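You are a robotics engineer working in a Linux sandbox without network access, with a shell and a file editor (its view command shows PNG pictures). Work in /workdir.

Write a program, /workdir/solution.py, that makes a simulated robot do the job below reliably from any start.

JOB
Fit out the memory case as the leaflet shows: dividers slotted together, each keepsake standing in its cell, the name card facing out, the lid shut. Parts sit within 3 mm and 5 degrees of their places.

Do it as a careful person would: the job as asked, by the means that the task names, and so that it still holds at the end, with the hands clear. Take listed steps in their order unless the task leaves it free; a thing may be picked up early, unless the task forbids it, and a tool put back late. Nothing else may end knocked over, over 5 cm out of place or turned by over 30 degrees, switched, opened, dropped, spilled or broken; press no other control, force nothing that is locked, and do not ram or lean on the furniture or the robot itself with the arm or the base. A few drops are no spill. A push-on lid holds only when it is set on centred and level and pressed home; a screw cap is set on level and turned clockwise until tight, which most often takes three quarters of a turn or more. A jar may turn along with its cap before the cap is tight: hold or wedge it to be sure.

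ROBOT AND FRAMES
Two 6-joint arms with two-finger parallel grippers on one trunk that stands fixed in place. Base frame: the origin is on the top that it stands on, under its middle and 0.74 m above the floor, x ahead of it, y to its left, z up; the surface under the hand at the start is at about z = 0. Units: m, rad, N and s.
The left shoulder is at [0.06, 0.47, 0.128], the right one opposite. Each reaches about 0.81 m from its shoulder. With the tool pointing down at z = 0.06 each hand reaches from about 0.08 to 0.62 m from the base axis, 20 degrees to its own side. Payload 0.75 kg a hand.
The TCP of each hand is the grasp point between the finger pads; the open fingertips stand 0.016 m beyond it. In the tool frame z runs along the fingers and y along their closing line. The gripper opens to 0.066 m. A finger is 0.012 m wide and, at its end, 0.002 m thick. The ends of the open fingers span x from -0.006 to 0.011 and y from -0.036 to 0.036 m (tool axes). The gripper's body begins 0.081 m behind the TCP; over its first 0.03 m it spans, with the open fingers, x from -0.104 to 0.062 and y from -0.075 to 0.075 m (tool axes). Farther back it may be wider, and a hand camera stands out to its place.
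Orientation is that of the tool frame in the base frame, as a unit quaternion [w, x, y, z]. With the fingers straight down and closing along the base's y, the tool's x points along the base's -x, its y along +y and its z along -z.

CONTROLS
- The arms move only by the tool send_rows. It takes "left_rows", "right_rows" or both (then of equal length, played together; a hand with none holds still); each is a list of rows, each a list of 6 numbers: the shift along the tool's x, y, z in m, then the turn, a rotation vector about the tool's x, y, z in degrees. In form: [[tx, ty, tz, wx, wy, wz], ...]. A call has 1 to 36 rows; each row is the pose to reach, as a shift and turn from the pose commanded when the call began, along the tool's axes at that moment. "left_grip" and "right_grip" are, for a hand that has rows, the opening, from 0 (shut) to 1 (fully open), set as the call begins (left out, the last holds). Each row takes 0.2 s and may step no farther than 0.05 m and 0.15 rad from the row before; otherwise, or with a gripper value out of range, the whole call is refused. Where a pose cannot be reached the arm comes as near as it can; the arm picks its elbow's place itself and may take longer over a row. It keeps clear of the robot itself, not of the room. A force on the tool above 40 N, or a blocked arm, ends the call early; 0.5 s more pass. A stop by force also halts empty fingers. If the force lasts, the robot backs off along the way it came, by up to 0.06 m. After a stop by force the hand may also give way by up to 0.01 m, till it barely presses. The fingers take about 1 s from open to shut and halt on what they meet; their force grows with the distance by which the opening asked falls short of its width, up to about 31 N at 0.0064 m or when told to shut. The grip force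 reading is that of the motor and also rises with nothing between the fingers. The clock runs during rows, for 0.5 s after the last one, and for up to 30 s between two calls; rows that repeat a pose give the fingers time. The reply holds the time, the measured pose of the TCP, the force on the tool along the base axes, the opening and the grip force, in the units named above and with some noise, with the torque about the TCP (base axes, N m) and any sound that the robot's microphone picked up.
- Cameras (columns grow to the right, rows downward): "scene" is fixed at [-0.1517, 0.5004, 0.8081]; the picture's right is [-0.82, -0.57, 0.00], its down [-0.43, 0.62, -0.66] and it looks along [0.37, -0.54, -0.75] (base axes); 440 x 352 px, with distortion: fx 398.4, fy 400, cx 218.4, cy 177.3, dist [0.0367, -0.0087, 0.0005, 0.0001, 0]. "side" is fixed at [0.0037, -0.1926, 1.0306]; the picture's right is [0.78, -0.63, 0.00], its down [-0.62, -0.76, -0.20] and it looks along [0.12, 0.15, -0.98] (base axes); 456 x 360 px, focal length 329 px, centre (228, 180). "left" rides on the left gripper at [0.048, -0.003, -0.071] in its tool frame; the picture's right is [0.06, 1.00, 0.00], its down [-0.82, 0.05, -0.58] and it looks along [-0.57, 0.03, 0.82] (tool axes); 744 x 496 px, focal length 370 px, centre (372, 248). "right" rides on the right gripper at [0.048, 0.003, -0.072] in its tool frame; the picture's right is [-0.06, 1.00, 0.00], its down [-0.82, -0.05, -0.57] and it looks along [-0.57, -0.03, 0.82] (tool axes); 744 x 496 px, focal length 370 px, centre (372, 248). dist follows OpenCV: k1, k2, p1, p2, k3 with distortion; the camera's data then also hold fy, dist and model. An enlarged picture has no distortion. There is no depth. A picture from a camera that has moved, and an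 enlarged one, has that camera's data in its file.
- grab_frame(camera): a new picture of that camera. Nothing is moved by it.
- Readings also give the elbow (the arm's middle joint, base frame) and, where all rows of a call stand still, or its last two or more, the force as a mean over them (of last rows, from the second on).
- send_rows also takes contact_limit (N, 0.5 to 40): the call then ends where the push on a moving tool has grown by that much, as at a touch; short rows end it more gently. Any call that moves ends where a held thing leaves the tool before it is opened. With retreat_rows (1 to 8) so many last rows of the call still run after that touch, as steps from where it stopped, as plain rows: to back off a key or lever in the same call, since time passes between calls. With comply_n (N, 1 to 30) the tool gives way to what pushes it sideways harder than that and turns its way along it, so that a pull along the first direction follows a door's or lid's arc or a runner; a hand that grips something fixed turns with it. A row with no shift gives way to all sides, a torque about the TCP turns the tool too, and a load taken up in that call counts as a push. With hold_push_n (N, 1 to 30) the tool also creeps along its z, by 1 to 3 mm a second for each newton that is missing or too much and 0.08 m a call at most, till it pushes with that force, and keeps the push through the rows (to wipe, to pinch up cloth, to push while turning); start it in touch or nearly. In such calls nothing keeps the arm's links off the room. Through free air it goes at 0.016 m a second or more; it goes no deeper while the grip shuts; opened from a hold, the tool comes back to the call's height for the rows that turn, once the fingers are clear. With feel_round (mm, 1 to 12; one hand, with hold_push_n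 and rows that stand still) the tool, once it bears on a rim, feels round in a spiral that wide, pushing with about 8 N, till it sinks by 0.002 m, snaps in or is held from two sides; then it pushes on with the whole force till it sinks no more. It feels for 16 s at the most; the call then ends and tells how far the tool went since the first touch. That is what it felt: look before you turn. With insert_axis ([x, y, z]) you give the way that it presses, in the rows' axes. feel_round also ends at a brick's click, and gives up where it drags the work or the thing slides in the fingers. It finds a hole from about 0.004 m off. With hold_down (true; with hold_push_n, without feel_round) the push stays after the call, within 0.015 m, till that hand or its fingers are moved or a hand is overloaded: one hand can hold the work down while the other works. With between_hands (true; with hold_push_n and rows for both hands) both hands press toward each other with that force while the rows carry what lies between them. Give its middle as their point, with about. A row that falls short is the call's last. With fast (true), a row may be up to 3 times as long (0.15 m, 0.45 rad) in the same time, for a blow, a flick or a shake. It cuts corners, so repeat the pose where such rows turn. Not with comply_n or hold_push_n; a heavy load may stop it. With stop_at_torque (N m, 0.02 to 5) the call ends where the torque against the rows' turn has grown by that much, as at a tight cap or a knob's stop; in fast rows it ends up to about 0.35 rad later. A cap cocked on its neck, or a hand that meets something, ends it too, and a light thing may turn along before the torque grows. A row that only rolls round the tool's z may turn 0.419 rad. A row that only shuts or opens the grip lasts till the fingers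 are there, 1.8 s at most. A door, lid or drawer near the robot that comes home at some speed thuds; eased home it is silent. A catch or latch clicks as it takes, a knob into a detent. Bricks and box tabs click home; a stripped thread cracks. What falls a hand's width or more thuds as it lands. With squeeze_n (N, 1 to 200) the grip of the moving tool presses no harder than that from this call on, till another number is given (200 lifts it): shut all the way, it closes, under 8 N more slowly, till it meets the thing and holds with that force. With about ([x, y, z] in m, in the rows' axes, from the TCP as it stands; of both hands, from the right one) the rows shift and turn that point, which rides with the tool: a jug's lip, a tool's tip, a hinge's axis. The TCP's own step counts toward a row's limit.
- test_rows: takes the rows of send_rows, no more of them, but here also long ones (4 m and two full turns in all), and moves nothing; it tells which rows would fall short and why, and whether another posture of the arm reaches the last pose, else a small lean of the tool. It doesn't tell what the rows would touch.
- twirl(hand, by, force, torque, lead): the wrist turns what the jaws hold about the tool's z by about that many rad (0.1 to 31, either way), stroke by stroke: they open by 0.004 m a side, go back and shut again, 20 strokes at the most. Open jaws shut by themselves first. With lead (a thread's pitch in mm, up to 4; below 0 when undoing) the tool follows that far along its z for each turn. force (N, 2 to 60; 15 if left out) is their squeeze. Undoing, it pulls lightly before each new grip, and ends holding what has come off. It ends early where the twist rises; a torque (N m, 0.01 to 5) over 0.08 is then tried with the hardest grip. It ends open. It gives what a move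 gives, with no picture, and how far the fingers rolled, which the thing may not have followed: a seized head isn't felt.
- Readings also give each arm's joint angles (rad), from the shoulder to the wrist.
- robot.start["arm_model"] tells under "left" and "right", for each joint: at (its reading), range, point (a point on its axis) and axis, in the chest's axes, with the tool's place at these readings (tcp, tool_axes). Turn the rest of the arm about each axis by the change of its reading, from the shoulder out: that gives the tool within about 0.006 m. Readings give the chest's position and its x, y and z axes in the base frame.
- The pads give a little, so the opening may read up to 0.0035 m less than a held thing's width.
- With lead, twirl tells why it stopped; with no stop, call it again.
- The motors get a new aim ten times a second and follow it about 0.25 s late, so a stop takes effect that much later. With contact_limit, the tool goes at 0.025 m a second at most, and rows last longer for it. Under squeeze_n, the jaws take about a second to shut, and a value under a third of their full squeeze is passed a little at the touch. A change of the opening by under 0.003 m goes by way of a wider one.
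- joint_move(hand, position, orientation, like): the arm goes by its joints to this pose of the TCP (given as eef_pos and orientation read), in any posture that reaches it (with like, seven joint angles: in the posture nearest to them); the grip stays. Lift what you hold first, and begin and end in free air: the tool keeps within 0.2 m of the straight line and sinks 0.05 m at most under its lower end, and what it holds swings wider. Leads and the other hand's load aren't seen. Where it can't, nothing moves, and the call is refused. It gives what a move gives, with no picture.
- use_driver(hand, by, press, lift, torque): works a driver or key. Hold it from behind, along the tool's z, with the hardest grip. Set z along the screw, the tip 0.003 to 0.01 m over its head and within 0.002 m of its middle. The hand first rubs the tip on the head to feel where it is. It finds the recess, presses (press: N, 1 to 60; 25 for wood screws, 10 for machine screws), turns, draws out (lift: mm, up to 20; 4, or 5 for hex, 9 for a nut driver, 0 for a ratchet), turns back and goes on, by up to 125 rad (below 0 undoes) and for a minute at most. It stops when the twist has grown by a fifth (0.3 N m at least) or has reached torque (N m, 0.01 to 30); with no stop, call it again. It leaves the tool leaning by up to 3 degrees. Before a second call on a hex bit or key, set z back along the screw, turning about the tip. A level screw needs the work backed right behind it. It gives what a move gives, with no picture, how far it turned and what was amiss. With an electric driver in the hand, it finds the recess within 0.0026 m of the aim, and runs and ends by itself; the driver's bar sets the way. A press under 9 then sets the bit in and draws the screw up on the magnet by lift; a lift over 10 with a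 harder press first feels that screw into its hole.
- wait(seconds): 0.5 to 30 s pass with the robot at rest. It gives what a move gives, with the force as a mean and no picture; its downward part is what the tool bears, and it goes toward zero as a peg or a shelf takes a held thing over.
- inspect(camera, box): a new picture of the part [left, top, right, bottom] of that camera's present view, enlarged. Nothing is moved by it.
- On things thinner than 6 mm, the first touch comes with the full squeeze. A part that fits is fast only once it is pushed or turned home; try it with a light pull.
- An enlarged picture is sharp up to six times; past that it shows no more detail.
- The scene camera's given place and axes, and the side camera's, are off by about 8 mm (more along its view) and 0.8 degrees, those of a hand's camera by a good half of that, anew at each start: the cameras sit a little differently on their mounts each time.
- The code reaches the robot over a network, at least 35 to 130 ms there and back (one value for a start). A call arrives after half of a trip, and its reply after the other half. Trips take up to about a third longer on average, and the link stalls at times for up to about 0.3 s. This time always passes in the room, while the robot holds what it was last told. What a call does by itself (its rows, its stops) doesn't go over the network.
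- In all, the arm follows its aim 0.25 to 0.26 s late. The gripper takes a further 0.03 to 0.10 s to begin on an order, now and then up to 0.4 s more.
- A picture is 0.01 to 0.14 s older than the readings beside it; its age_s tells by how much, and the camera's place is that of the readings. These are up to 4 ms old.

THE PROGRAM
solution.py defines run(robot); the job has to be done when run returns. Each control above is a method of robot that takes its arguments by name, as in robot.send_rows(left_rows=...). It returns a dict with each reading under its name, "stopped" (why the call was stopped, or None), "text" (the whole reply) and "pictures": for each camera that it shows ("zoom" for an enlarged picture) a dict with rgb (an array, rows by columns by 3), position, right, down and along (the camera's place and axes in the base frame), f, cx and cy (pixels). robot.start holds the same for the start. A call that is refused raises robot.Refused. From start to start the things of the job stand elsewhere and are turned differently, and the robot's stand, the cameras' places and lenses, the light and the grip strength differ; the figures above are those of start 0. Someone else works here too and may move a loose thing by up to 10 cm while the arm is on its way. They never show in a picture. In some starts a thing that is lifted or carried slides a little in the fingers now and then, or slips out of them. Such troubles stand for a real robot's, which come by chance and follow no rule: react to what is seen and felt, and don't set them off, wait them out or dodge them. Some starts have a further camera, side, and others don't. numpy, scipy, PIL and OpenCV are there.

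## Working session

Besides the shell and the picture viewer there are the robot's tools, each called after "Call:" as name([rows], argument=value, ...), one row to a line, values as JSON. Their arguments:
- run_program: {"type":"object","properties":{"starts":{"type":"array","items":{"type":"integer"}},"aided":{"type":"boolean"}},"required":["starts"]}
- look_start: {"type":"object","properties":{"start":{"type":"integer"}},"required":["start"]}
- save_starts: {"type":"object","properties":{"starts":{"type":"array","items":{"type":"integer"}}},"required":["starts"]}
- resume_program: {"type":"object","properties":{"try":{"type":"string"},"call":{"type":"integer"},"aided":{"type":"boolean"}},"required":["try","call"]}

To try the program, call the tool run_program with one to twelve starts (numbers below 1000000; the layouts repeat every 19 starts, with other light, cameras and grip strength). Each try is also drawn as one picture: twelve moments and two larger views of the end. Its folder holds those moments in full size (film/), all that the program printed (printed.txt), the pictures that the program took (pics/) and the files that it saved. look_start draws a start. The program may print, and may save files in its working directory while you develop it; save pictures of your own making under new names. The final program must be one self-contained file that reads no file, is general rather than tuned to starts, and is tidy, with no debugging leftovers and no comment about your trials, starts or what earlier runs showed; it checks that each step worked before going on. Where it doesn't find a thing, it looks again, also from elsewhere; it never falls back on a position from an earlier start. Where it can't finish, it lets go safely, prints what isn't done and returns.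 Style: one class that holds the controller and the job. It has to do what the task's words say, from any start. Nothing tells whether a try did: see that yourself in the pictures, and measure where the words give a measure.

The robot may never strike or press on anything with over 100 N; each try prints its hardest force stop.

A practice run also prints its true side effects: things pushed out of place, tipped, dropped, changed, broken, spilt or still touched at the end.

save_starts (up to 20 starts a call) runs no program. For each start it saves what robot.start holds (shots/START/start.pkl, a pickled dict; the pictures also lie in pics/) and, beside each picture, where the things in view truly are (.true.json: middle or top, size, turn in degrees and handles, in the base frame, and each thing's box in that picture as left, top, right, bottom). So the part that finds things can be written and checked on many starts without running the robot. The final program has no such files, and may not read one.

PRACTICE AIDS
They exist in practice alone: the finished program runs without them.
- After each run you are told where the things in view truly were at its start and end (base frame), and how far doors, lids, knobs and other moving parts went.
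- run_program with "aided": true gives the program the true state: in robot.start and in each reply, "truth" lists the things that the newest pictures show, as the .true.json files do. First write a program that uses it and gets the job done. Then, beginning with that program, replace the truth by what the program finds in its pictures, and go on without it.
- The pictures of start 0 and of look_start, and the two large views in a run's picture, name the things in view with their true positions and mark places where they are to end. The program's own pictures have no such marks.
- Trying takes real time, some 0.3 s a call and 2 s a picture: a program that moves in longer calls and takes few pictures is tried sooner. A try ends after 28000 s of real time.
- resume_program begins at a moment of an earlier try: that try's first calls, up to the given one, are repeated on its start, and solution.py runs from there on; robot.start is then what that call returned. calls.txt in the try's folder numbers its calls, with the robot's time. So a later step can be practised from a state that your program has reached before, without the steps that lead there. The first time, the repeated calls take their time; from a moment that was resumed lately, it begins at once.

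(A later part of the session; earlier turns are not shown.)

```bash
cd /workdir && cat src/40_vision.py
```

```text
    # ------------------------------------------------------------ pictures

    @staticmethod
    def make_view(camera, picture):
        rgb, f, cx, cy = picture["rgb"], picture["f"], picture["cx"], picture["cy"]
        if "dist" in picture:
            given = np.array([[f, 0, cx - 0.5], [0, picture["fy"], cy - 0.5], [0, 0, 1]])
            plain = np.array([[f, 0, cx - 0.5], [0, f, cy - 0.5], [0, 0, 1]])
            rgb = cv2.undistort(rgb, given, np.array(picture["dist"]), None, plain)
        axes = Rotation.from_matrix(np.transpose([picture["right"], picture["down"], picture["along"]]))
        T = pose(picture["position"], axes.as_matrix())
        return NS(camera=camera, rgb=rgb.astype(np.float32), f=f, centre=np.array([cx - 0.5, cy - 0.5]),
                  size=np.array(rgb.shape[1::-1]), given=T, T=T, hidden=np.zeros(rgb.shape[:2], np.uint8))

    @staticmethod
    def project(view, P, T=None):
        """Pixels and depths of points."""
        C = apply(inv(view.T if T is None else T), P)
        return view.centre + view.f * C[..., :2] / np.maximum(C[..., 2:], 1e-3), C[..., 2]

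    @staticmethod
    def rays(view, uv):
        return np.concatenate([(uv - view.centre) / view.f, np.ones(uv.shape[:-1] + (1,))], -1) @ view.T[:3, :3].T

    @staticmethod
    def read_at(image, uv, outside=0):
        """The picture's values at pixels uv, whose shape is (n, m, 2)."""
        return cv2.remap(image, uv.astype(np.float32), None, cv2.INTER_LINEAR, borderValue=(outside,) * 3)

    def calibrate(self, hand, view):
        """Finds how the camera sits on the hand, from the edges of the open fingers."""
        P, along, side = [], [], []
        for s in SIGNS:
            corner = (FINGER + [0, FULL_OPEN / 2, 0]) * [1, s, 1]
            for a, b, count in ((0, 1, 30), (1, 2, 8), (3, 4, 25)):
                P.append(corner[a] + np.linspace(0.12, 0.88, count)[:, None] * (corner[b] - corner[a]))
                along += [corner[b] - corner[a]] * count
                side += [s] * count
        P, along, side = np.vstack(P), np.array(along), np.array(side)
        grey, d, prior = cv2.GaussianBlur(view.rgb.mean(2), (0, 0), 0.7), np.zeros(6), np.linalg.inv(spread(3.5, 0.4))
        for reach in (45, 35, 25, 10, 4, 3):
            uv = self.project(view, P, nudge(MOUNT[hand], d))[0]
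            tangent = self.project(view, P + along * MM, nudge(MOUNT[hand], d))[0] - uv
            normal = tangent[:, ::-1] * [1, -1] * (side / np.linalg.norm(tangent, axis=1))[:, None]
            offsets = np.arange(-reach - 4, reach + 5.0)
            line = self.read_at(grey, uv[:, None] + offsets[:, None] * normal[:, None])
            slope = gaussian_filter1d(line, 1, order=1)
            step = (slope / (gaussian_filter1d(line, 1.5) + 8) * (np.roll(line, 4, 1) < 80))[:, 4:-4]
            best, row = step.argmax(1), np.arange(len(P))
            edge = uv + (offsets + self.peak_shift(slope))[row, best + 4][:, None] * normal
            seen = (step[row, best] > 0.1) & (uv > 5).all(1) & (uv < view.size - 5).all(1)

            def misfit(change):
                return ((self.project(view, P, nudge(MOUNT[hand], change))[0] - edge) * normal).sum(1)[seen]
            for _ in range(6):
                r = misfit(d)
                J = np.stack([(misfit(d + e * 1e-5) - r) / 1e-5 for e in np.eye(6)], 1)
                scale = max(2 * np.median(np.abs(r)), 0.5)
                weighted = J.T * 0.3 / (scale ** 2 + r ** 2)
                d = d - np.linalg.solve(weighted @ J + prior, weighted @ r + prior @ d)
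        self.arms[hand].mount = nudge(MOUNT[hand], d)
        return (np.abs(misfit(d)) < 0.6).sum() > 0.75 * len(P)

    @staticmethod
    def peak_shift(curve):
        """For each sample of each row, how far off the top of the parabola through its neighbours is."""
        before, after = np.roll(curve, 1, 1), np.roll(curve, -1, 1)
        return np.clip(0.5 * (before - after) / np.minimum(before - 2 * curve + after, -1e-6), -0.5, 0.5)

    def snap(self, camera, points=None):
        """A picture with its expected pose; enlarged round the given points, if any."""
        arm = self.arms[camera]
        if points is None:
            picture = self.robot.grab_frame(camera=camera)["pictures"][camera]
        else:
            whole = self.make_view(camera, self.robot.start["pictures"][camera])
            uv = self.project(whole, points, self.where(camera) @ arm.mount)[0]
            half = whole.size / 2 * np.clip(((np.ptp(uv, axis=0) + 30) / whole.size).max(), 0.2, 0.95)
            middle = np.clip((uv.min(0) + uv.max(0)) / 2, half, whole.size - half)
            box = np.r_[middle - half, middle + half].round().astype(int).tolist()
            picture = self.robot.inspect(camera=camera, box=box)["pictures"]["zoom"]
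        return self.hand_view(camera, picture)

    def hand_view(self, hand, picture):
        arm, view = self.arms[hand], self.make_view(hand, picture)
        view.read = view.given @ inv(arm.given_mount)
        view.q = self.inverse(hand, view.read, self.reading(hand)[1])
        error, view.doubt = self.misreading(hand, view.q, doubt=True)
        view.pivot = nudge(view.read, error)[:3, 3]
        view.T = nudge(view.read, error) @ arm.mount
        view.fingers = self.finger_pixels(view, self.now[hand + "_opening"])
        view.hidden = cv2.dilate(view.fingers | self.robot_pixels(view), np.ones((9, 9), np.uint8))
        return view

    def finger_pixels(self, view, width):
        outline = np.vstack([FINGER[0] + 0.5 * (FINGER[0] - FINGER[1]), FINGER,
                             [[0.0172, 0.02, -0.026], [0.018, 0.07, -0.03], [-0.01, 0.07, -0.05]]])
        mask = np.zeros_like(view.hidden)
        for s in SIGNS:
            uv = self.project(view, (outline + [0, width / 2, 0]) * [1, s, 1], self.arms[view.camera].mount)[0]
            cv2.fillPoly(mask, [uv.round().astype(np.int32)], 1)
        return mask

    @staticmethod
    def robot_pixels(view):
        """Large dark grey patches: the arms."""
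        smooth = cv2.GaussianBlur(view.rgb, (0, 0), 1.2)
        top = smooth.max(2)
        dark = ((top < 75) & (top - smooth.min(2) < 7 + 0.12 * top)).astype(np.uint8)
        _, label, stats, _ = cv2.connectedComponentsWithStats(cv2.morphologyEx(dark, cv2.MORPH_OPEN, np.ones((7, 7))))
        return ((stats[:, 4] > 8000)[label] & (label > 0)).astype(np.uint8)

    # ------------------------------------------------------------ matching the model's edges

    def cast(self, origin, rays, ignore=()):
        """For each ray: the distance to the first body, that body's number, and its colour there."""
        depth, owner, colour = np.full(len(rays), np.inf), np.full(len(rays), -1), np.zeros((len(rays), 3))
        for number, (name, body) in enumerate(self.bodies.items()):
            if name in ignore:
                continue
            o, D, s = apply(inv(body.T), origin), rays @ body.T[:3, :3], body.shape
            slowness = 1 / np.where(np.abs(D) < 1e-9, 1e-9, D)
            a, b = (s.lo.min(0) - o) * slowness, (s.hi.max(0) - o) * slowness
            near = np.flatnonzero(np.minimum(a, b).max(1) < np.maximum(a, b).min(1))
            a, b = (slowness[near].T[:, :, None] * (side - o).T[:, None, :] for side in (s.lo, s.hi))
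            enter = np.minimum(a, b)
            first = enter.max(0)
            first[(first > np.maximum(a, b).min(0)) | (first < 0)] = np.inf
            box, row = first.argmin(1), np.arange(len(near))
            won = first[row, box] < depth[near]
            upward = np.abs(body.T[2, :3])[enter[:, row, box].argmax(0)] * (not s.printed)
            depth[near[won]], owner[near[won]] = first[row, box][won], number
            colour[near[won]] = (s.colour[box] * (0.5 + 0.5 * upward)[:, None])[won]
        return depth, owner, colour

    def edge_samples(self, view, names, spacing, ruled=True):
        """Points on the bodies' edges that the view should show clearly, with the colours on both sides."""
        parts = []
        for number, (name, body) in enumerate(self.bodies.items()):
            if name not in names:
                continue
            s, P = body.shape, apply(body.T, body.shape.points)
            uv, depth = self.project(view, P)
            facing = np.einsum("nij,nj->ni", s.faces, apply(inv(body.T), view.T[:3, 3]) - s.points).max(1) >= 0
            k = np.flatnonzero(facing & (depth > 0.02) & (uv > 4).all(1) & (uv < view.size - 5).all(1) & (ruled | ~s.ruled))
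            tangent = self.project(view, P[k] + s.step[k] @ body.T[:3, :3].T)[0] - uv[k]
            length = np.linalg.norm(tangent, axis=1) + 1e-9
            pick = np.diff(np.floor(np.cumsum(length / spacing / (1 + s.ruled[k]))), prepend=0) > 0
            k = k[pick]
            parts.append(dict(P=P[k], uv=uv[k], depth=depth[k], tangent=(tangent / length[:, None])[pick], ruled=s.ruled[k],
                              edge=s.edge[k] + 10000 * number, body=np.full(len(k), name, object),
                              printed=np.full(len(k), s.printed)))
        S = {key: np.concatenate([part[key] for part in parts]) for key in parts[0]}
        S["normal"] = S["tangent"][:, ::-1] * [-1, 1]

        def beside(offset):
            return self.cast(view.T[:3, 3], self.rays(view, S["uv"] + offset * S["normal"]))

        def keep(mask):
            S.update({key: value[mask] for key, value in S.items()})
        keep(view.hidden[tuple(S["uv"].round().astype(int).T[::-1])] == 0)
        (near_a, _, S["a"]), (near_b, _, S["b"]) = beside(-0.05), beside(0.05)
        ahead = np.minimum(near_a, near_b) - S["depth"]
        keep((ahead > -0.4 * MM) & (ahead < 2 * MM) & ((np.abs(S["a"] - S["b"]).max(1) < 12) == S["ruled"]))
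        keep(np.all([np.abs(beside(offset)[2] - S[side]).max(1) < 12
                     for side, offset in (("a", -1.3), ("a", -2.8), ("b", 1.3), ("b", 2.8))], 0) | S["printed"])
        return NS(**S)

    def edge_evidence(self, view, S, reach):
        """Across each sample: how well each pixel looks like the expected edge, and its exact offset."""
        offsets = np.arange(-reach - 4, reach + 5.0)
        uv = S.uv[:, None] + offsets[:, None] * S.normal[:, None]
        line = sum(self.read_at(view.rgb, uv + t * S.tangent[:, None]) for t in (-2, 0, 2)) / 3
        level = gaussian_filter1d(line.mean(2), 1.5) + 8
        mix = np.array([[1 / 6, 1 / 6, 1 / 6], [1.2, -1.2, 0], [0.5, 0.5, -1]])
        contrast = np.log((S.b + 8) / (S.a + 8)) @ mix.T
        size, mean = np.linalg.norm(contrast, axis=1)[:, None] + 1e-9, (S.a + S.b) / 2 + 8
        signal = np.einsum("nsc,nc->ns", line, contrast / size @ mix / mean * mean.mean(1)[:, None])
        ruled = S.ruled[:, None]
        curve = np.where(ruled, -gaussian_filter1d(line.mean(2), 1.2, order=2), gaussian_filter1d(signal, 1, order=1))
        curve[S.printed] = np.linalg.norm(gaussian_filter1d(line[S.printed], 1, axis=1, order=1), axis=2) / 1.7
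        size[S.printed] = 0.4
        strength = curve / level * np.where(ruled, 45, 3.2 / size)
        peak = (curve > np.roll(curve, 1, 1)) & (curve >= np.roll(curve, -1, 1)) & ~(ruled & (strength > 4))
        score = np.clip((strength - 0.12) / 0.4, 0, 1) * peak * (self.read_at(view.hidden, uv, 1) == 0)
        return score[:, 4:-4], (offsets + self.peak_shift(curve))[:, 4:-4]

    def edge_jacobian(self, view, S, names):
        """Pixels across each edge for each change of the camera ("camera") and of the named bodies."""
        slant = -((S.uv - view.centre) * S.normal).sum(1) / view.f
        pull = np.c_[S.normal, slant] * (view.f / S.depth)[:, None] @ view.T[:3, :3].T
        blocks = []
        for name in names:
            if name == "camera":
                pivot, moves = view.pivot, -np.ones(len(pull))
            else:
                pivot, moves = self.bodies[name].T[:3, 3], np.isin(S.body, [name] + self.seated() * (name == "case"))
            blocks.append(np.c_[pull, np.cross(S.P - pivot, pull)] * moves[:, None])
        return np.hstack(blocks)

    def shift(self, view, name, d):
        if name == "camera":
            view.T, view.pivot = nudge(view.T, d, view.pivot), view.pivot + d[:3]
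        else:
            self.bodies[name].T = nudge(self.bodies[name].T, d)
            for rider in self.seated():
                self.bodies[rider].T = self.bodies["case"].T @ self.bodies[rider].seat

    def seated(self):
        return [name for name, body in self.bodies.items() if body.seat is not None]

    def search(self, view, name, names, doubt):
        """Moves the camera or one body, within its doubt, to where most edges of the named bodies match."""
        total = np.zeros(6)
        for _ in range(3):
            S = self.edge_samples(view, names, 12, ruled=False)
            if len(S.P) < 8:
                break
            J = self.edge_jacobian(view, S, [name])
            reach = int(min(3 * np.sqrt(np.percentile(((J @ doubt) * J).sum(1), 80)), 80))
            if reach < 4:
                break
            score, offsets = self.edge_evidence(view, S, reach + 2)[0], np.arange(-reach - 2, reach + 3)
            mean, root, precision = np.zeros(6), np.linalg.cholesky(doubt), np.linalg.inv(doubt)
            for width in np.geomspace(max(reach / 6, 2), max(reach / 25, 1.2), 7):
                field = np.stack([(score * np.exp(-0.5 * ((offsets - o) / width) ** 2)).max(1) for o in offsets], 1)
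                field[:, [0, -1]] = 0
                X = mean + self.random.standard_normal((1500, 6)) @ root.T
                index = np.clip((X @ J.T).round().astype(int) + reach + 2, 0, len(offsets) - 1)
                value = field[np.arange(len(J)), index].sum(1) - 0.5 * ((X @ precision) * X).sum(1)
                elite = X[np.argsort(-value)[:60]]
                mean, root = elite.mean(0), np.linalg.cholesky(1.5 * np.cov(elite.T) + 1e-5 * doubt)
            self.shift(view, name, mean)
            total, doubt = total + mean, doubt * 0.06
        return total

    def match(self, view, doubts, names):
        """Fits the poses named in doubts to the edges of the named bodies.

        Returns for each fitted pose its change and covariance, and for each body how many edge
        samples were found and how many were looked for. A ruled line counts for a quarter.
        """
        steady = [name for name in names if name not in doubts or name == "case"]
        total = np.concatenate([self.search(view, name, steady if name == "camera" else [name], doubt)
                                for name, doubt in doubts.items()])
        prior = np.linalg.inv(block_diag(*doubts.values()))
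        posterior, support = np.linalg.inv(prior), {name: np.zeros(2) for name in names}
        for width in (2.5, 1.5, 1.0):
            S = self.edge_samples(view, names, 6)
            if len(S.P) < 8:
                break
            J, d, row = self.edge_jacobian(view, S, doubts), np.zeros(len(total)), np.arange(len(S.P))
            score, offset = self.edge_evidence(view, S, 7)
            _, group, count = np.unique(S.edge, return_inverse=True, return_counts=True)
            variance = 0.3 ** 2 + count[group] * (0.22 ** 2 + (0.1 * MM * view.f / S.depth) ** 2)
            for _ in range(6):
                fits = score / (1 + ((offset - (J @ d)[:, None]) / width) ** 2) ** 2
                best = fits.argmax(1)
                weighted = J.T * fits[row, best] / variance
                posterior = np.linalg.inv(weighted @ J + prior)
                d = posterior @ (weighted @ offset[row, best] - prior @ total)
            for i, name in enumerate(doubts):
                self.shift(view, name, d[6 * i:6 * i + 6])
            total += d
            S.found = (score[row, best] > 0.15) & (np.abs(offset[row, best] - J @ d) < 1.3)
            for name in names:
                own = (S.body == name) * np.where(S.ruled, 0.25, 1)
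                support[name] = np.array([own @ S.found, own.sum()])
            view.samples = S
        return {name: (total[6 * i:6 * i + 6], posterior[6 * i:6 * i + 6, 6 * i:6 * i + 6])
                for i, name in enumerate(doubts)}, support

    @staticmethod
    def shows(support, share, count=6):
        return support[0] > max(share * support[1], count)

    def locate(self, view, loose=None, least=0.55):
        """Finds the true pose of a view and, with it, of the case and the loose bodies {name: doubt}.

        What it shows about the arm is learnt. If too little of the board shows, the view keeps the
        pose that the arm gave it, and the result is False.
        """
        case, loose = self.bodies["case"], loose or {}
        names = [name for name, body in self.bodies.items() if body.sure or name in loose]
        before = {name: body.T for name, body in self.bodies.items()}, view.T, view.pivot
        for slack in (1, 4, 16):
            doubt = view.doubt * 2 * slack + spread(0.4, 0.1) * slack ** 2
            doubts = {"camera": doubt, "case": case.doubt + (slack - 1) / 3 * self.case_play(), **loose}
            fitted, view.support = self.match(view, doubts, names)
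            if self.shows(sum(view.support[name] for name in names if name not in loose), least, 30):
                break
            view.T, view.pivot = before[1:]
            for name, T in before[0].items():
                self.bodies[name].T = T
        else:
            view.support = self.match(view, loose, list(loose))[1] if loose else {}
            return False
        case.doubt = fitted["case"][1] + self.case_play() * 0.01
        change, posterior = fitted["camera"]
        covariance = np.linalg.inv(np.linalg.inv(posterior) - 0.98 * np.linalg.inv(doubt))
        error = delta(view.T @ inv(self.arms[view.camera].mount), view.read)
        self.learn(view.camera, view.q, error + covariance @ np.linalg.solve(doubt, 0.98 * change), covariance)
        return True

    @staticmethod
    def case_play():
        """The case lies flat, with a little play between its stops."""
        return np.diag([0.8 * MM, 0.8 * MM, 0.02 * MM, 1e-4, 1e-4, 0.4 * DEG]) ** 2

    def look(self, hand, loose=None, points=None):
        view = self.snap(hand, points)
        view.located = self.locate(view, loose)
        return view

    def add_body(self, name, form, T, sure=False, doubt=None):
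        """sure bodies serve to locate the cameras. grasp is a body's pose in the hand, seat that in the case."""
        self.bodies[name] = NS(shape=form, T=T, sure=sure, doubt=doubt, grasp=None, width=0, seat=None)

    # ------------------------------------------------------------ finding the board and the lid

    def top_down(self, view, z):
        """The view laid onto the level plane at z: the plane's points, their tones, and which of them show."""
        P = np.dstack([GROUND, np.full(GROUND.shape[:2], z)])
        uv, depth = self.project(view, P)
        return P, self.tones(self.read_at(view.rgb, uv)), (self.read_at(view.hidden, uv, 1) == 0) & (depth > 0.02)

    @staticmethod
    def place_pattern(layers, pattern, size, yaws):
        """The level pose at which a pattern, one map of weights for each top-down layer, scores best, and that score."""
        u, v = np.meshgrid(*[np.arange(-size, size + 1, CELL)] * 2, indexing="ij")
        best = None
        for yaw in yaws:
            weights = pattern(u * np.cos(yaw * DEG) + v * np.sin(yaw * DEG), v * np.cos(yaw * DEG) - u * np.sin(yaw * DEG))
            score = sum(cv2.filter2D(layer.astype(np.float32), -1, weight.astype(np.float32), borderType=cv2.BORDER_CONSTANT)
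                        for layer, weight in zip(layers, weights))
            spot = np.unravel_index(score.argmax(), score.shape)
            if best is None or score[spot] > best[1]:
                best = at(*GROUND[spot] / MM, 0, yaw), score[spot]
        return best

    def find_board(self, views):
        """The rough pose of the board: where its outline best covers the green in the views."""
        def pattern(x, y):
            out = np.max([MAT_X[0] - x, x - MAT_X[1], MAT_Y[0] - y, y - MAT_Y[1]], 0)
            return [np.where((out > 0) | ((np.abs(x) < 90) & (np.abs(y) < 120)), -1.0 * (out < 40), 1)]
        votes = 0
        for view in views:
            _, tones, shows = self.top_down(view, MAT_Z * MM)
            votes += shows * np.where((tones[..., 1] < -0.14) & (tones[..., 2] < -0.11), 1, -0.6 * (tones[..., 0] > -0.6))
        return self.place_pattern([votes], pattern, 450, range(-180, 180, 2))[0]

    def spot_lid(self, view):
        """Looks for the lid's wooden frame anywhere in a view; if it is there, the lid becomes a body."""
        def pattern(x, y):
            out = np.maximum(np.abs(x) - 84, np.abs(y) - 114)
            frame = np.abs(out + 8) < 7.5
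            return (frame - 0.6 * (np.abs(np.abs(out + 8) - 22) < 7)) / frame.sum(), -1.0 * frame / frame.sum()
        P, tones, shows = self.top_down(view, 17 * MM)
        eye, off = view.T[:3, 3], tones - self.arms[view.camera].tint - self.tones(np.array(WALNUT))
        shows[shows] = self.cast(eye, P[shows] - eye, ["lid"])[0] > 1
        wood = (off[..., 0] < 0.6) & (np.abs(off[..., 1]) < 0.17) & (np.abs(off[..., 2]) < 0.17)
        T, score = self.place_pattern([shows & wood, shows & ~wood], pattern, 170, range(-90, 90, 3))
        if score < 0.42:
            return False
        self.add_body("lid", LID, raised(T, 5 * MM))
        seen = self.shows(self.match(view, {"lid": spread([4, 4, 1], [1, 1, 2])}, ["lid"])[1]["lid"], 0.75, 30)
        for name in ["lid"] if not seen else [n for n in KEEPSAKES if n in self.bodies and self.on_lid(self.bodies[n].T)]:
            del self.bodies[name]
        return "lid" in self.bodies

    def on_lid(self, T):
        return "lid" in self.bodies and (np.abs((inv(self.bodies["lid"].T) @ T)[:2, 3]) < LID.hi.max(0)[:2]).all()
```

```bash
cd /workdir && cat src/45_things.py
```

```text
    # ------------------------------------------------------------ finding loose things

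    @staticmethod
    def tones(rgb):
        """Log brightness, log red to green and log blue to green."""
        r, g, b = np.moveaxis(np.log(rgb + 8), -1, 0)
        return np.stack([np.log((rgb.mean(-1) + 8) / 200), r - g, b - g], -1).astype(np.float32)

    def patch(self, view, ignore, around=None):
        """The view, or its part round a point, at about a pixel and a half to the millimetre, with what the model expects there."""
        corner, size, scale = np.zeros(2), view.size, 0.7
        if around is not None:
            uv, depth = self.project(view, around)
            scale, size = min(1.6 / MM * depth / view.f, 1), np.full(2, 0.1 * view.f / max(depth, 0.05))
            corner = uv - size / 2
        uv = corner + np.stack(np.meshgrid(*[np.arange(int(n * scale)) / scale for n in size]), -1)
        part = NS(T=view.T, f=view.f * scale, centre=(view.centre - corner) * scale)
        tones = self.tones(self.read_at(cv2.GaussianBlur(view.rgb, (0, 0), 0.45 / scale), uv)) - self.arms[view.camera].tint
        detail = np.abs(tones[..., 0] - cv2.GaussianBlur(tones[..., 0], (0, 0), 1.6))
        part.tones = np.dstack([tones, np.log(cv2.medianBlur(cv2.medianBlur(detail, 5), 5) + 0.01)])
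        rays = self.rays(view, uv[::2, ::2] + 0.5 / scale)
        depth, _, colour = self.cast(view.T[:3, 3], rays.reshape(-1, 3), ignore)
        model = np.c_[self.tones(colour), np.minimum(depth, 9)].astype(np.float32).reshape(*rays.shape[:2], 4)
        model = model.repeat(2, 0).repeat(2, 1)[:len(uv), :uv.shape[1]]
        part.expected, part.depth = model[..., :3], model[..., 3] * (self.read_at(view.fingers, uv, 1) == 0)
        part.odds = self.paint_odds(part)
        return part

    def white_balance(self, view):
        """Learns a camera's colour cast and brightness from the mat."""
        part = self.patch(view, [])
        mat = (np.abs(part.expected - self.tones(np.array(MAT))).max(2) < 0.01) & (part.depth > 0)
        self.arms[view.camera].tint += np.median((part.tones[..., :3] - part.expected)[mat], axis=0)

    @staticmethod
    def paint_odds(part):
        """For each paint, the log odds that a pixel shows it and not what the model expects."""
        def density(off, width):
            return 0.025 / np.prod(width, -1) * (1 + ((off / width) ** 2).sum(-1) / 6) ** -5
        plain = 0
        for move in ((0, 0), (2, 0), (-2, 0), (0, 2), (0, -2)):
            off = part.tones - np.dstack([np.roll(part.expected, move, (0, 1)) - [0.1, 0, 0], np.full(part.depth.shape, -3.6)])
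            hue = 0.04 + 0.025 * np.maximum(-part.tones[..., 0], 0)
            plain = np.maximum(plain, density(off, np.dstack([np.where(off[..., 0] < 0, 0.6, 0.35), hue, hue, 0.8 + 0 * hue])))
        return [np.clip(np.log((density(part.tones - mean, np.array(width)) + 0.08) / (plain + 0.08)), -3, 3).astype(np.float32)
                for mean, width in PAINTS.values()]

    def likeness(self, part, form, poses, fine=True):
        """For each pose of a thing: its paints' odds summed over the area that shows, that area, and the area with nothing in the way."""
        surface, R, p = form.fine if fine else form.rough, poses[:, :3, :3], poses[:, None, :3, 3]
        sight = (part.T[:3, 3] - p) @ R - surface.points
        sight /= np.linalg.norm(sight, axis=2, keepdims=True)
        area = np.maximum(np.einsum("nmk,mk->nm", sight, surface.normals), 0) / MM ** 2
        if fine and form.radius:
            Q = surface.points + sight.mean(0) * np.array([1, 2, 4, 6, 9, 13])[:, None, None] * MM
            area *= (np.linalg.norm(Q[..., :2], axis=2) > np.interp(Q[..., 2], *form.outline.T[::-1], 0, 0) - 0.2 * MM).all(0)
        uv, depth = self.project(part, surface.points @ R.transpose(0, 2, 1) + p)
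        shown = area * (cv2.remap(part.depth, uv.astype(np.float32), None, cv2.INTER_NEAREST) > depth - 3 * MM)
        total = sum((self.read_at(part.odds[k], uv[:, surface.paint == k]) * shown[:, surface.paint == k]).sum(1)
                    for k in set(surface.paint))
        return total, shown.sum(1), area.sum(1)

    def standing(self, form, X):
        """Poses of a keepsake that stands at x, y on the board. Right at the mat's edge it leans if the third number is positive."""
        x, y = X[:, :2].T / MM
        out = np.array([MAT_X[0] - x, x - MAT_X[1], MAT_Y[0] - y, y - MAT_Y[1]])
        off_mat = out.max(0) > np.where(X[:, 2] > 0, -5, 3)
        z, tilt = (np.interp(out.max(0) * MM, form.leaning[:, 0], form.leaning[:, k]) for k in (1, 2))
        axis = np.array([[0, -1, 0], [0, 1, 0], [1, 0, 0], [-1, 0, 0]])[out.argmax(0)]
        poses = np.tile(np.eye(4), (len(X), 1, 1))
        poses[:, :3, :3] = Rotation.from_rotvec(axis * (tilt * off_mat)[:, None]).as_matrix()
        poses[:, :3, 3] = np.c_[X[:, :2], np.where(off_mat, z, np.where((abs(x) < 80) & (abs(y) < 110), FLOOR_Z, MAT_Z) * MM)]
        return self.bodies["board"].T @ poses

    def best_numbers(self, score, mean, width):
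        """Searches round mean for the numbers that score best, roughly at first."""
        for step in range(8):
            X = mean + self.random.standard_normal((300 if step < 2 else 50, len(mean))) * width
            elite = X[np.argsort(-score(X, step >= 2))[:8]]
            mean, width = elite.mean(0), 1.1 * elite.std(0) + 0.3 * np.array(width)
        middle, best = score(np.array([mean, elite[0]]), True)
        return mean if middle > 0.99 * best else elite[0]

    def evidence(self, part, name, T, least):
        """How well a picture bears out a thing at T, for each square millimetre of it; 0 if it is not there."""
        form, nearby = FORMS[name], T[None].repeat(150, 0)
        total, shown, whole = (value[0] for value in self.likeness(part, form, T[None]))
        nearby[:, :2, 3] += self.random.normal(0, 3 * MM, (150, 2))
        rivals = [self.likeness(part, other, nearby, False)[0].max() for other, _ in KEEPSAKES.values() if other is not form]
        self.fit_note = name, total, total / max(shown, 1), shown / max(whole, 1), max(rivals)
        return total / shown if total > max(least * max(shown, 240), 1.03 * max(rivals)) and shown > 0.4 * whole else 0

    def fit_standing(self, part, name, near):
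        """The standing pose near a point that fits the picture best."""
        form, start = FORMS[name], np.r_[apply(inv(self.bodies["board"].T), near)[:2], 0]
        best = self.best_numbers(lambda X, fine: self.likeness(part, form, self.standing(form, X), fine)[0], start, [3.5 * MM, 3.5 * MM, 1])
        return self.standing(form, best[None])[0]

    def relief(self, name, near):
        """A map, by the millimetre, of how high everything but the named thing stands round a point."""
        size = int(2 * np.linalg.norm(FORMS[name].half) / MM) + 40
        corner = near[:2] - size * MM
        rays = np.c_[corner + np.mgrid[:2 * size, :2 * size][::-1].reshape(2, -1).T * MM, np.full(4 * size ** 2, -100)]
        depth = [self.cast(np.array([0, 0, 100]), some, [name, *KEEPSAKES])[0] for some in np.array_split(rays, size // 10)]
        top = (100 - 100 * np.concatenate(depth)).reshape(2 * size, -1).astype(np.float32)
        for body in (body for other, body in self.bodies.items() if other != name and other in KEEPSAKES):
            P = apply(body.T, body.shape.fine.points)
            for step in np.ndindex(2, 2):
                np.maximum.at(top, tuple(np.clip((P[:, :2] - corner) // MM + step, 0, 2 * size - 1).astype(int).T[::-1]), P[:, 2])
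        return NS(top=cv2.erode(top, np.ones((3, 3))), corner=corner)

    @staticmethod
    def dropped(form, relief, places, R):
        """The poses of a thing that is turned by R and let down onto a relief, its middle over the given places."""
        P = (form.rough.points - form.middle) @ R.transpose(0, 2, 1)
        cells = ((P[..., :2] + places[:, None] - relief.corner) / MM).astype(np.float32)
        poses = np.tile(np.eye(4), (len(R), 1, 1))
        poses[:, :3, :3] = R
        poses[:, :3, 3] = np.c_[places, (cv2.remap(relief.top, cells, None, cv2.INTER_NEAREST) - P[..., 2]).max(1)] - R @ form.middle
        return poses

    @staticmethod
    def swing(form, poses, T):
        """The angles by which poses are turned from T; a round thing's turn about its own axis does not count."""
        cosine = poses[..., :3, 2] @ T[:3, 2] if form.radius else ((poses[..., :3, :3] * T[:3, :3]).sum((-1, -2)) - 1) / 2
        return np.arccos(np.clip(cosine, -1, 1))

    def fit_fallen(self, part, name, near, before):
        """The pose, any way up, of a thing that rests near a point. Low poses and those like the one before are likelier."""
        form, relief, eye, count = FORMS[name], self.relief(name, near), part.T[:3, 3], 3000

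        def score(poses, fine):
            middle, total = poses[:, :3] @ [*form.middle, 1], self.likeness(part, form, poses, fine)[0]
            doubt = 3 * middle[:, 2] + 0.02 * self.swing(form, poses, before)
            return total * np.exp(-doubt) * ((near - eye) ** 2).sum() / ((middle - eye) ** 2).sum(1)

        def refined(T):
            def poses_of(X):
                return self.dropped(form, relief, X[:, :2], T[:3, :3] @ Rotation.from_rotvec(X[:, 2:]).as_matrix())
            turns = 5 * MM / np.sqrt(form.half @ form.half - form.half ** 2) * [1, 1, not form.radius]
            best = self.best_numbers(lambda X, fine: score(poses_of(X), fine), np.r_[apply(T, form.middle)[:2], 0, 0, 0],
                                     np.r_[4 * MM, 4 * MM, turns])
            return poses_of(best[None])[0]

        def best_of(poses):
            return max(poses, key=lambda T: score(T[None], True)[0])
        angles = self.random.normal(0, [99, 0.12 * (not form.radius), 0.1], (count, 3))
        angles[:, 2] += self.random.integers(8, size=count) * np.pi / 4 * (form is not LID)
        R = Rotation.from_euler("ZXY", angles).as_matrix()
        on_ray = near + np.outer(self.random.uniform(-0.03, 0.03, count), near - eye) / np.linalg.norm(near - eye)
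        inside = (self.random.choice(form.rough.points, count) - form.middle) * (0.6 if form.radius else 1)
        poses = self.dropped(form, relief, (on_ray - np.einsum("nij,nj->ni", R, inside))[:, :2], R)
        scores, seeds = np.concatenate([score(some, False) for some in np.split(poses, 10)]), []
        if scores.max() < 200:
            return poses[scores.argmax()]
        for _ in range(6):
            seeds.append(poses[scores.argmax()])
            scores[self.swing(form, poses, seeds[-1]) < 30 * DEG] = -np.inf
        T = best_of(map(refined, seeds))
        flips = np.pi * np.eye(4, 3)[[1, 3] if form.radius else [3] if form is LID else [0, 1, 2, 3]]
        return best_of(refined(T @ pose(form.middle) @ turn(flip) @ pose(-form.middle)) for flip in flips)

    def spot(self, view, names):
        """Looks for the named things anywhere in a view; those that it shows become bodies."""
        if "lid" in names and "lid" not in self.fallen:
            self.spot_lid(view)
        part = self.patch(view, names)
        for name in (name for name in names if name in KEEPSAKES or name in self.fallen):
            hint = cv2.GaussianBlur(np.max([part.odds[k] for k in set(FORMS[name].fine.paint)], 0) * (part.depth > 0), (0, 0), 4)
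            for near in (self.fallen_places if name in self.fallen else self.standing_places)(view, part, name, hint):
                close = self.patch(view, [name], near) if name in KEEPSAKES else part
                T = self.fit_fallen(close, name, near, self.fallen[name]) if name in self.fallen else self.fit_standing(close, name, near)
                if self.evidence(close, name, T, 0.85) and self.confirm(view, name, T):
                    break

    def standing_places(self, view, part, name, hint):
        """The places in a view that look most like a standing keepsake."""
        form = FORMS[name]
        X = np.array(np.meshgrid(np.arange(-330, 400, 5), np.arange(-550, 550, 5), 1)).reshape(3, -1).T * MM
        X = X[self.in_sight(view, apply(self.bodies["board"].T, X * [1, 1, 20]))]
        if not len(X):
            return
        poses = np.unique(self.standing(form, np.vstack([X, X * [1, 1, -1]])), axis=0)
        uv = self.project(part, poses[:, :3, 3] + form.middle)[0]
        poses = poses[np.argsort(-self.read_at(hint, uv[None], -3)[0])[:1500]]
        total = self.likeness(part, form, poses, fine=False)[0]
        for _ in range(4):
            if total.max() > 250:
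                near = poses[total.argmax(), :3, 3]
                total[np.linalg.norm(poses[:, :3, 3] - near, axis=1) < 0.025] = 0
                yield near + form.middle

    def fallen_places(self, view, part, name, hint):
        """The places in a view that have the most of a fallen thing's paints, the nearer to where it fell the better."""
        rays = self.rays(part, np.dstack(np.meshgrid(*map(np.arange, hint.shape[::-1]))))
        P = view.T[:3, 3] + rays * (part.depth - 0.015)[..., None]
        hint = hint * np.exp(-np.linalg.norm((P - self.fallen[name][:3, 3])[..., :2], axis=2) / 0.3) * (P[..., 2] < 0.07) * (part.depth < 0.45)
        for _ in range(5):
            if hint.max() > 0.4:
                near = P[np.unravel_index(hint.argmax(), hint.shape)]
                hint[np.linalg.norm(np.cross(P - view.T[:3, 3], near - view.T[:3, 3]), axis=2) < 0.025 * part.depth] = 0
                yield near

    def confirm(self, view, name, T):
        """Makes a thing a body at T, unless it would be inside another or behind the robot, or its edges do not show."""
        form, middle = FORMS[name], apply(T, FORMS[name].middle)
        if self.room(np.c_[np.linspace(middle, view.T[:3, 3], 40), np.zeros(40)], self.bodies) < 0:
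            return False
        self.add_body(name, form, T, doubt=spread(1.5, np.minimum(2 * MM / DEG / np.sqrt(form.half @ form.half - form.half ** 2), 4), T))
        if form.radius:
            good = name in self.fallen or not self.on_lid(T) and self.room(np.array([[*middle, form.radius - 7 * MM]]), [name, "board"]) > 0
        else:
            good = self.shows(self.match(view, {name: self.bodies[name].doubt}, [name])[1][name], 0.55)
        if not good:
            del self.bodies[name]
        return good

    def lose(self, name):
        """Forgets where a thing is, and which way up."""
        self.fallen[name] = self.bodies.pop(name).T

    def sight(self, hand, name):
        """Measures a loose thing from close by. Returns how far it is from where it was thought to be."""
        body = self.bodies[name]
        before = body.T
        if name in KEEPSAKES:
            view, middle = self.look(hand), apply(before, body.shape.middle)
            part = self.patch(view, [name], middle)
            body.T = self.fit_standing(part, name, middle)
            seen = self.evidence(part, name, body.T, 0.2)
        else:
            view = self.look(hand, {name: body.doubt})
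            seen = self.shows(view.support[name], *((0.75, 30) if name == "lid" else (0.5,)))
        if not seen:
            del self.bodies[name]
            self.spot(view, [name])
            self.find([name], before[:3, 3])
        return np.linalg.norm(self.bodies[name].T[:3, 3] - before[:3, 3]) + (not seen)

    def in_sight(self, view, P, T=None):
        """Which points lie near enough in the open part of a view."""
        uv, depth = self.project(view, P, T)
        clear = cv2.dilate(view.fingers, np.ones((25, 25), np.uint8), borderValue=1)
        near = np.linalg.norm(P - (view.T if T is None else T)[:3, 3], axis=1) < 0.42
        return (self.read_at(clear, uv[None], 1)[0] == 0) & (depth > 0.02) & near

    def find(self, names, near=None):
        if self.explore(names, near):
            raise Trouble(f"the {names[0]} is nowhere to be seen")

    def explore(self, names, near=None):
        """Looks over the table, each time where least has been seen, until the named things are found. Returns the rest."""
        def missing():
            return [name for name in names if name not in self.bodies]
        if not missing():
            return []
        ground = np.array(np.meshgrid(np.arange(-280, 301, 20), np.arange(-440, 421, 20), 20)).reshape(3, -1).T * MM
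        ground = apply(self.bodies["board"].T, ground)
        unseen = np.array([self.room(np.array([[*p, 0]]), ["case", "lid", *KEEPSAKES]) > 0 for p in ground], float)
        if near is not None:
            unseen *= np.exp(-np.linalg.norm(ground - near, axis=1) / 0.06)
        places, covers = [], []
        for hand, arm in self.arms.items():
            view, side = self.hand_view(hand, self.robot.start["pictures"][hand]), -np.sign(arm.point[0, 1])
            view.fingers = self.finger_pixels(view, FULL_OPEN)
            for bearing, radius, yaw, pitch in itertools.product(range(0, 101, 20), (0.28, 0.38, 0.48), (-40, 0, 40), (-25, -8)):
                p = np.r_[arm.point[0, :2], 0.21] + rot([0, 0, side * bearing * DEG]) @ [radius, 0, 0]
                places.append((hand, tool(p, side * bearing + yaw, pitch)))
                covers.append(self.in_sight(view, ground, places[-1][1] @ arm.mount))
        covers, looks = np.array(covers, float), 0
        while missing() and looks < 20 and covers.any():
            parked = np.array([self.is_parked(hand) for hand, _ in places])
            best = (covers @ unseen * np.where(parked, 0.5, 1)).argmax()
            hand, T = places[best]
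            cover, covers[best] = covers[best].copy(), 0
            q = self.posture(hand, T)
            if q is None or self.room(self.hull(hand, T, q, FULL_OPEN)) < 0.02:
                continue
            try:
                self.park(OTHER[hand])
                self.travel(hand, T)
            except Trouble:
                continue
            view, looks = self.look(hand), looks + 1
            self.spot(view, missing())
            eye = view.T[:3, 3]
            unseen *= 1 - 0.4 * cover
            unseen[self.in_sight(view, ground) & (self.cast(eye, ground - eye)[0] > 0.96)] *= 0.1
        return missing()
```

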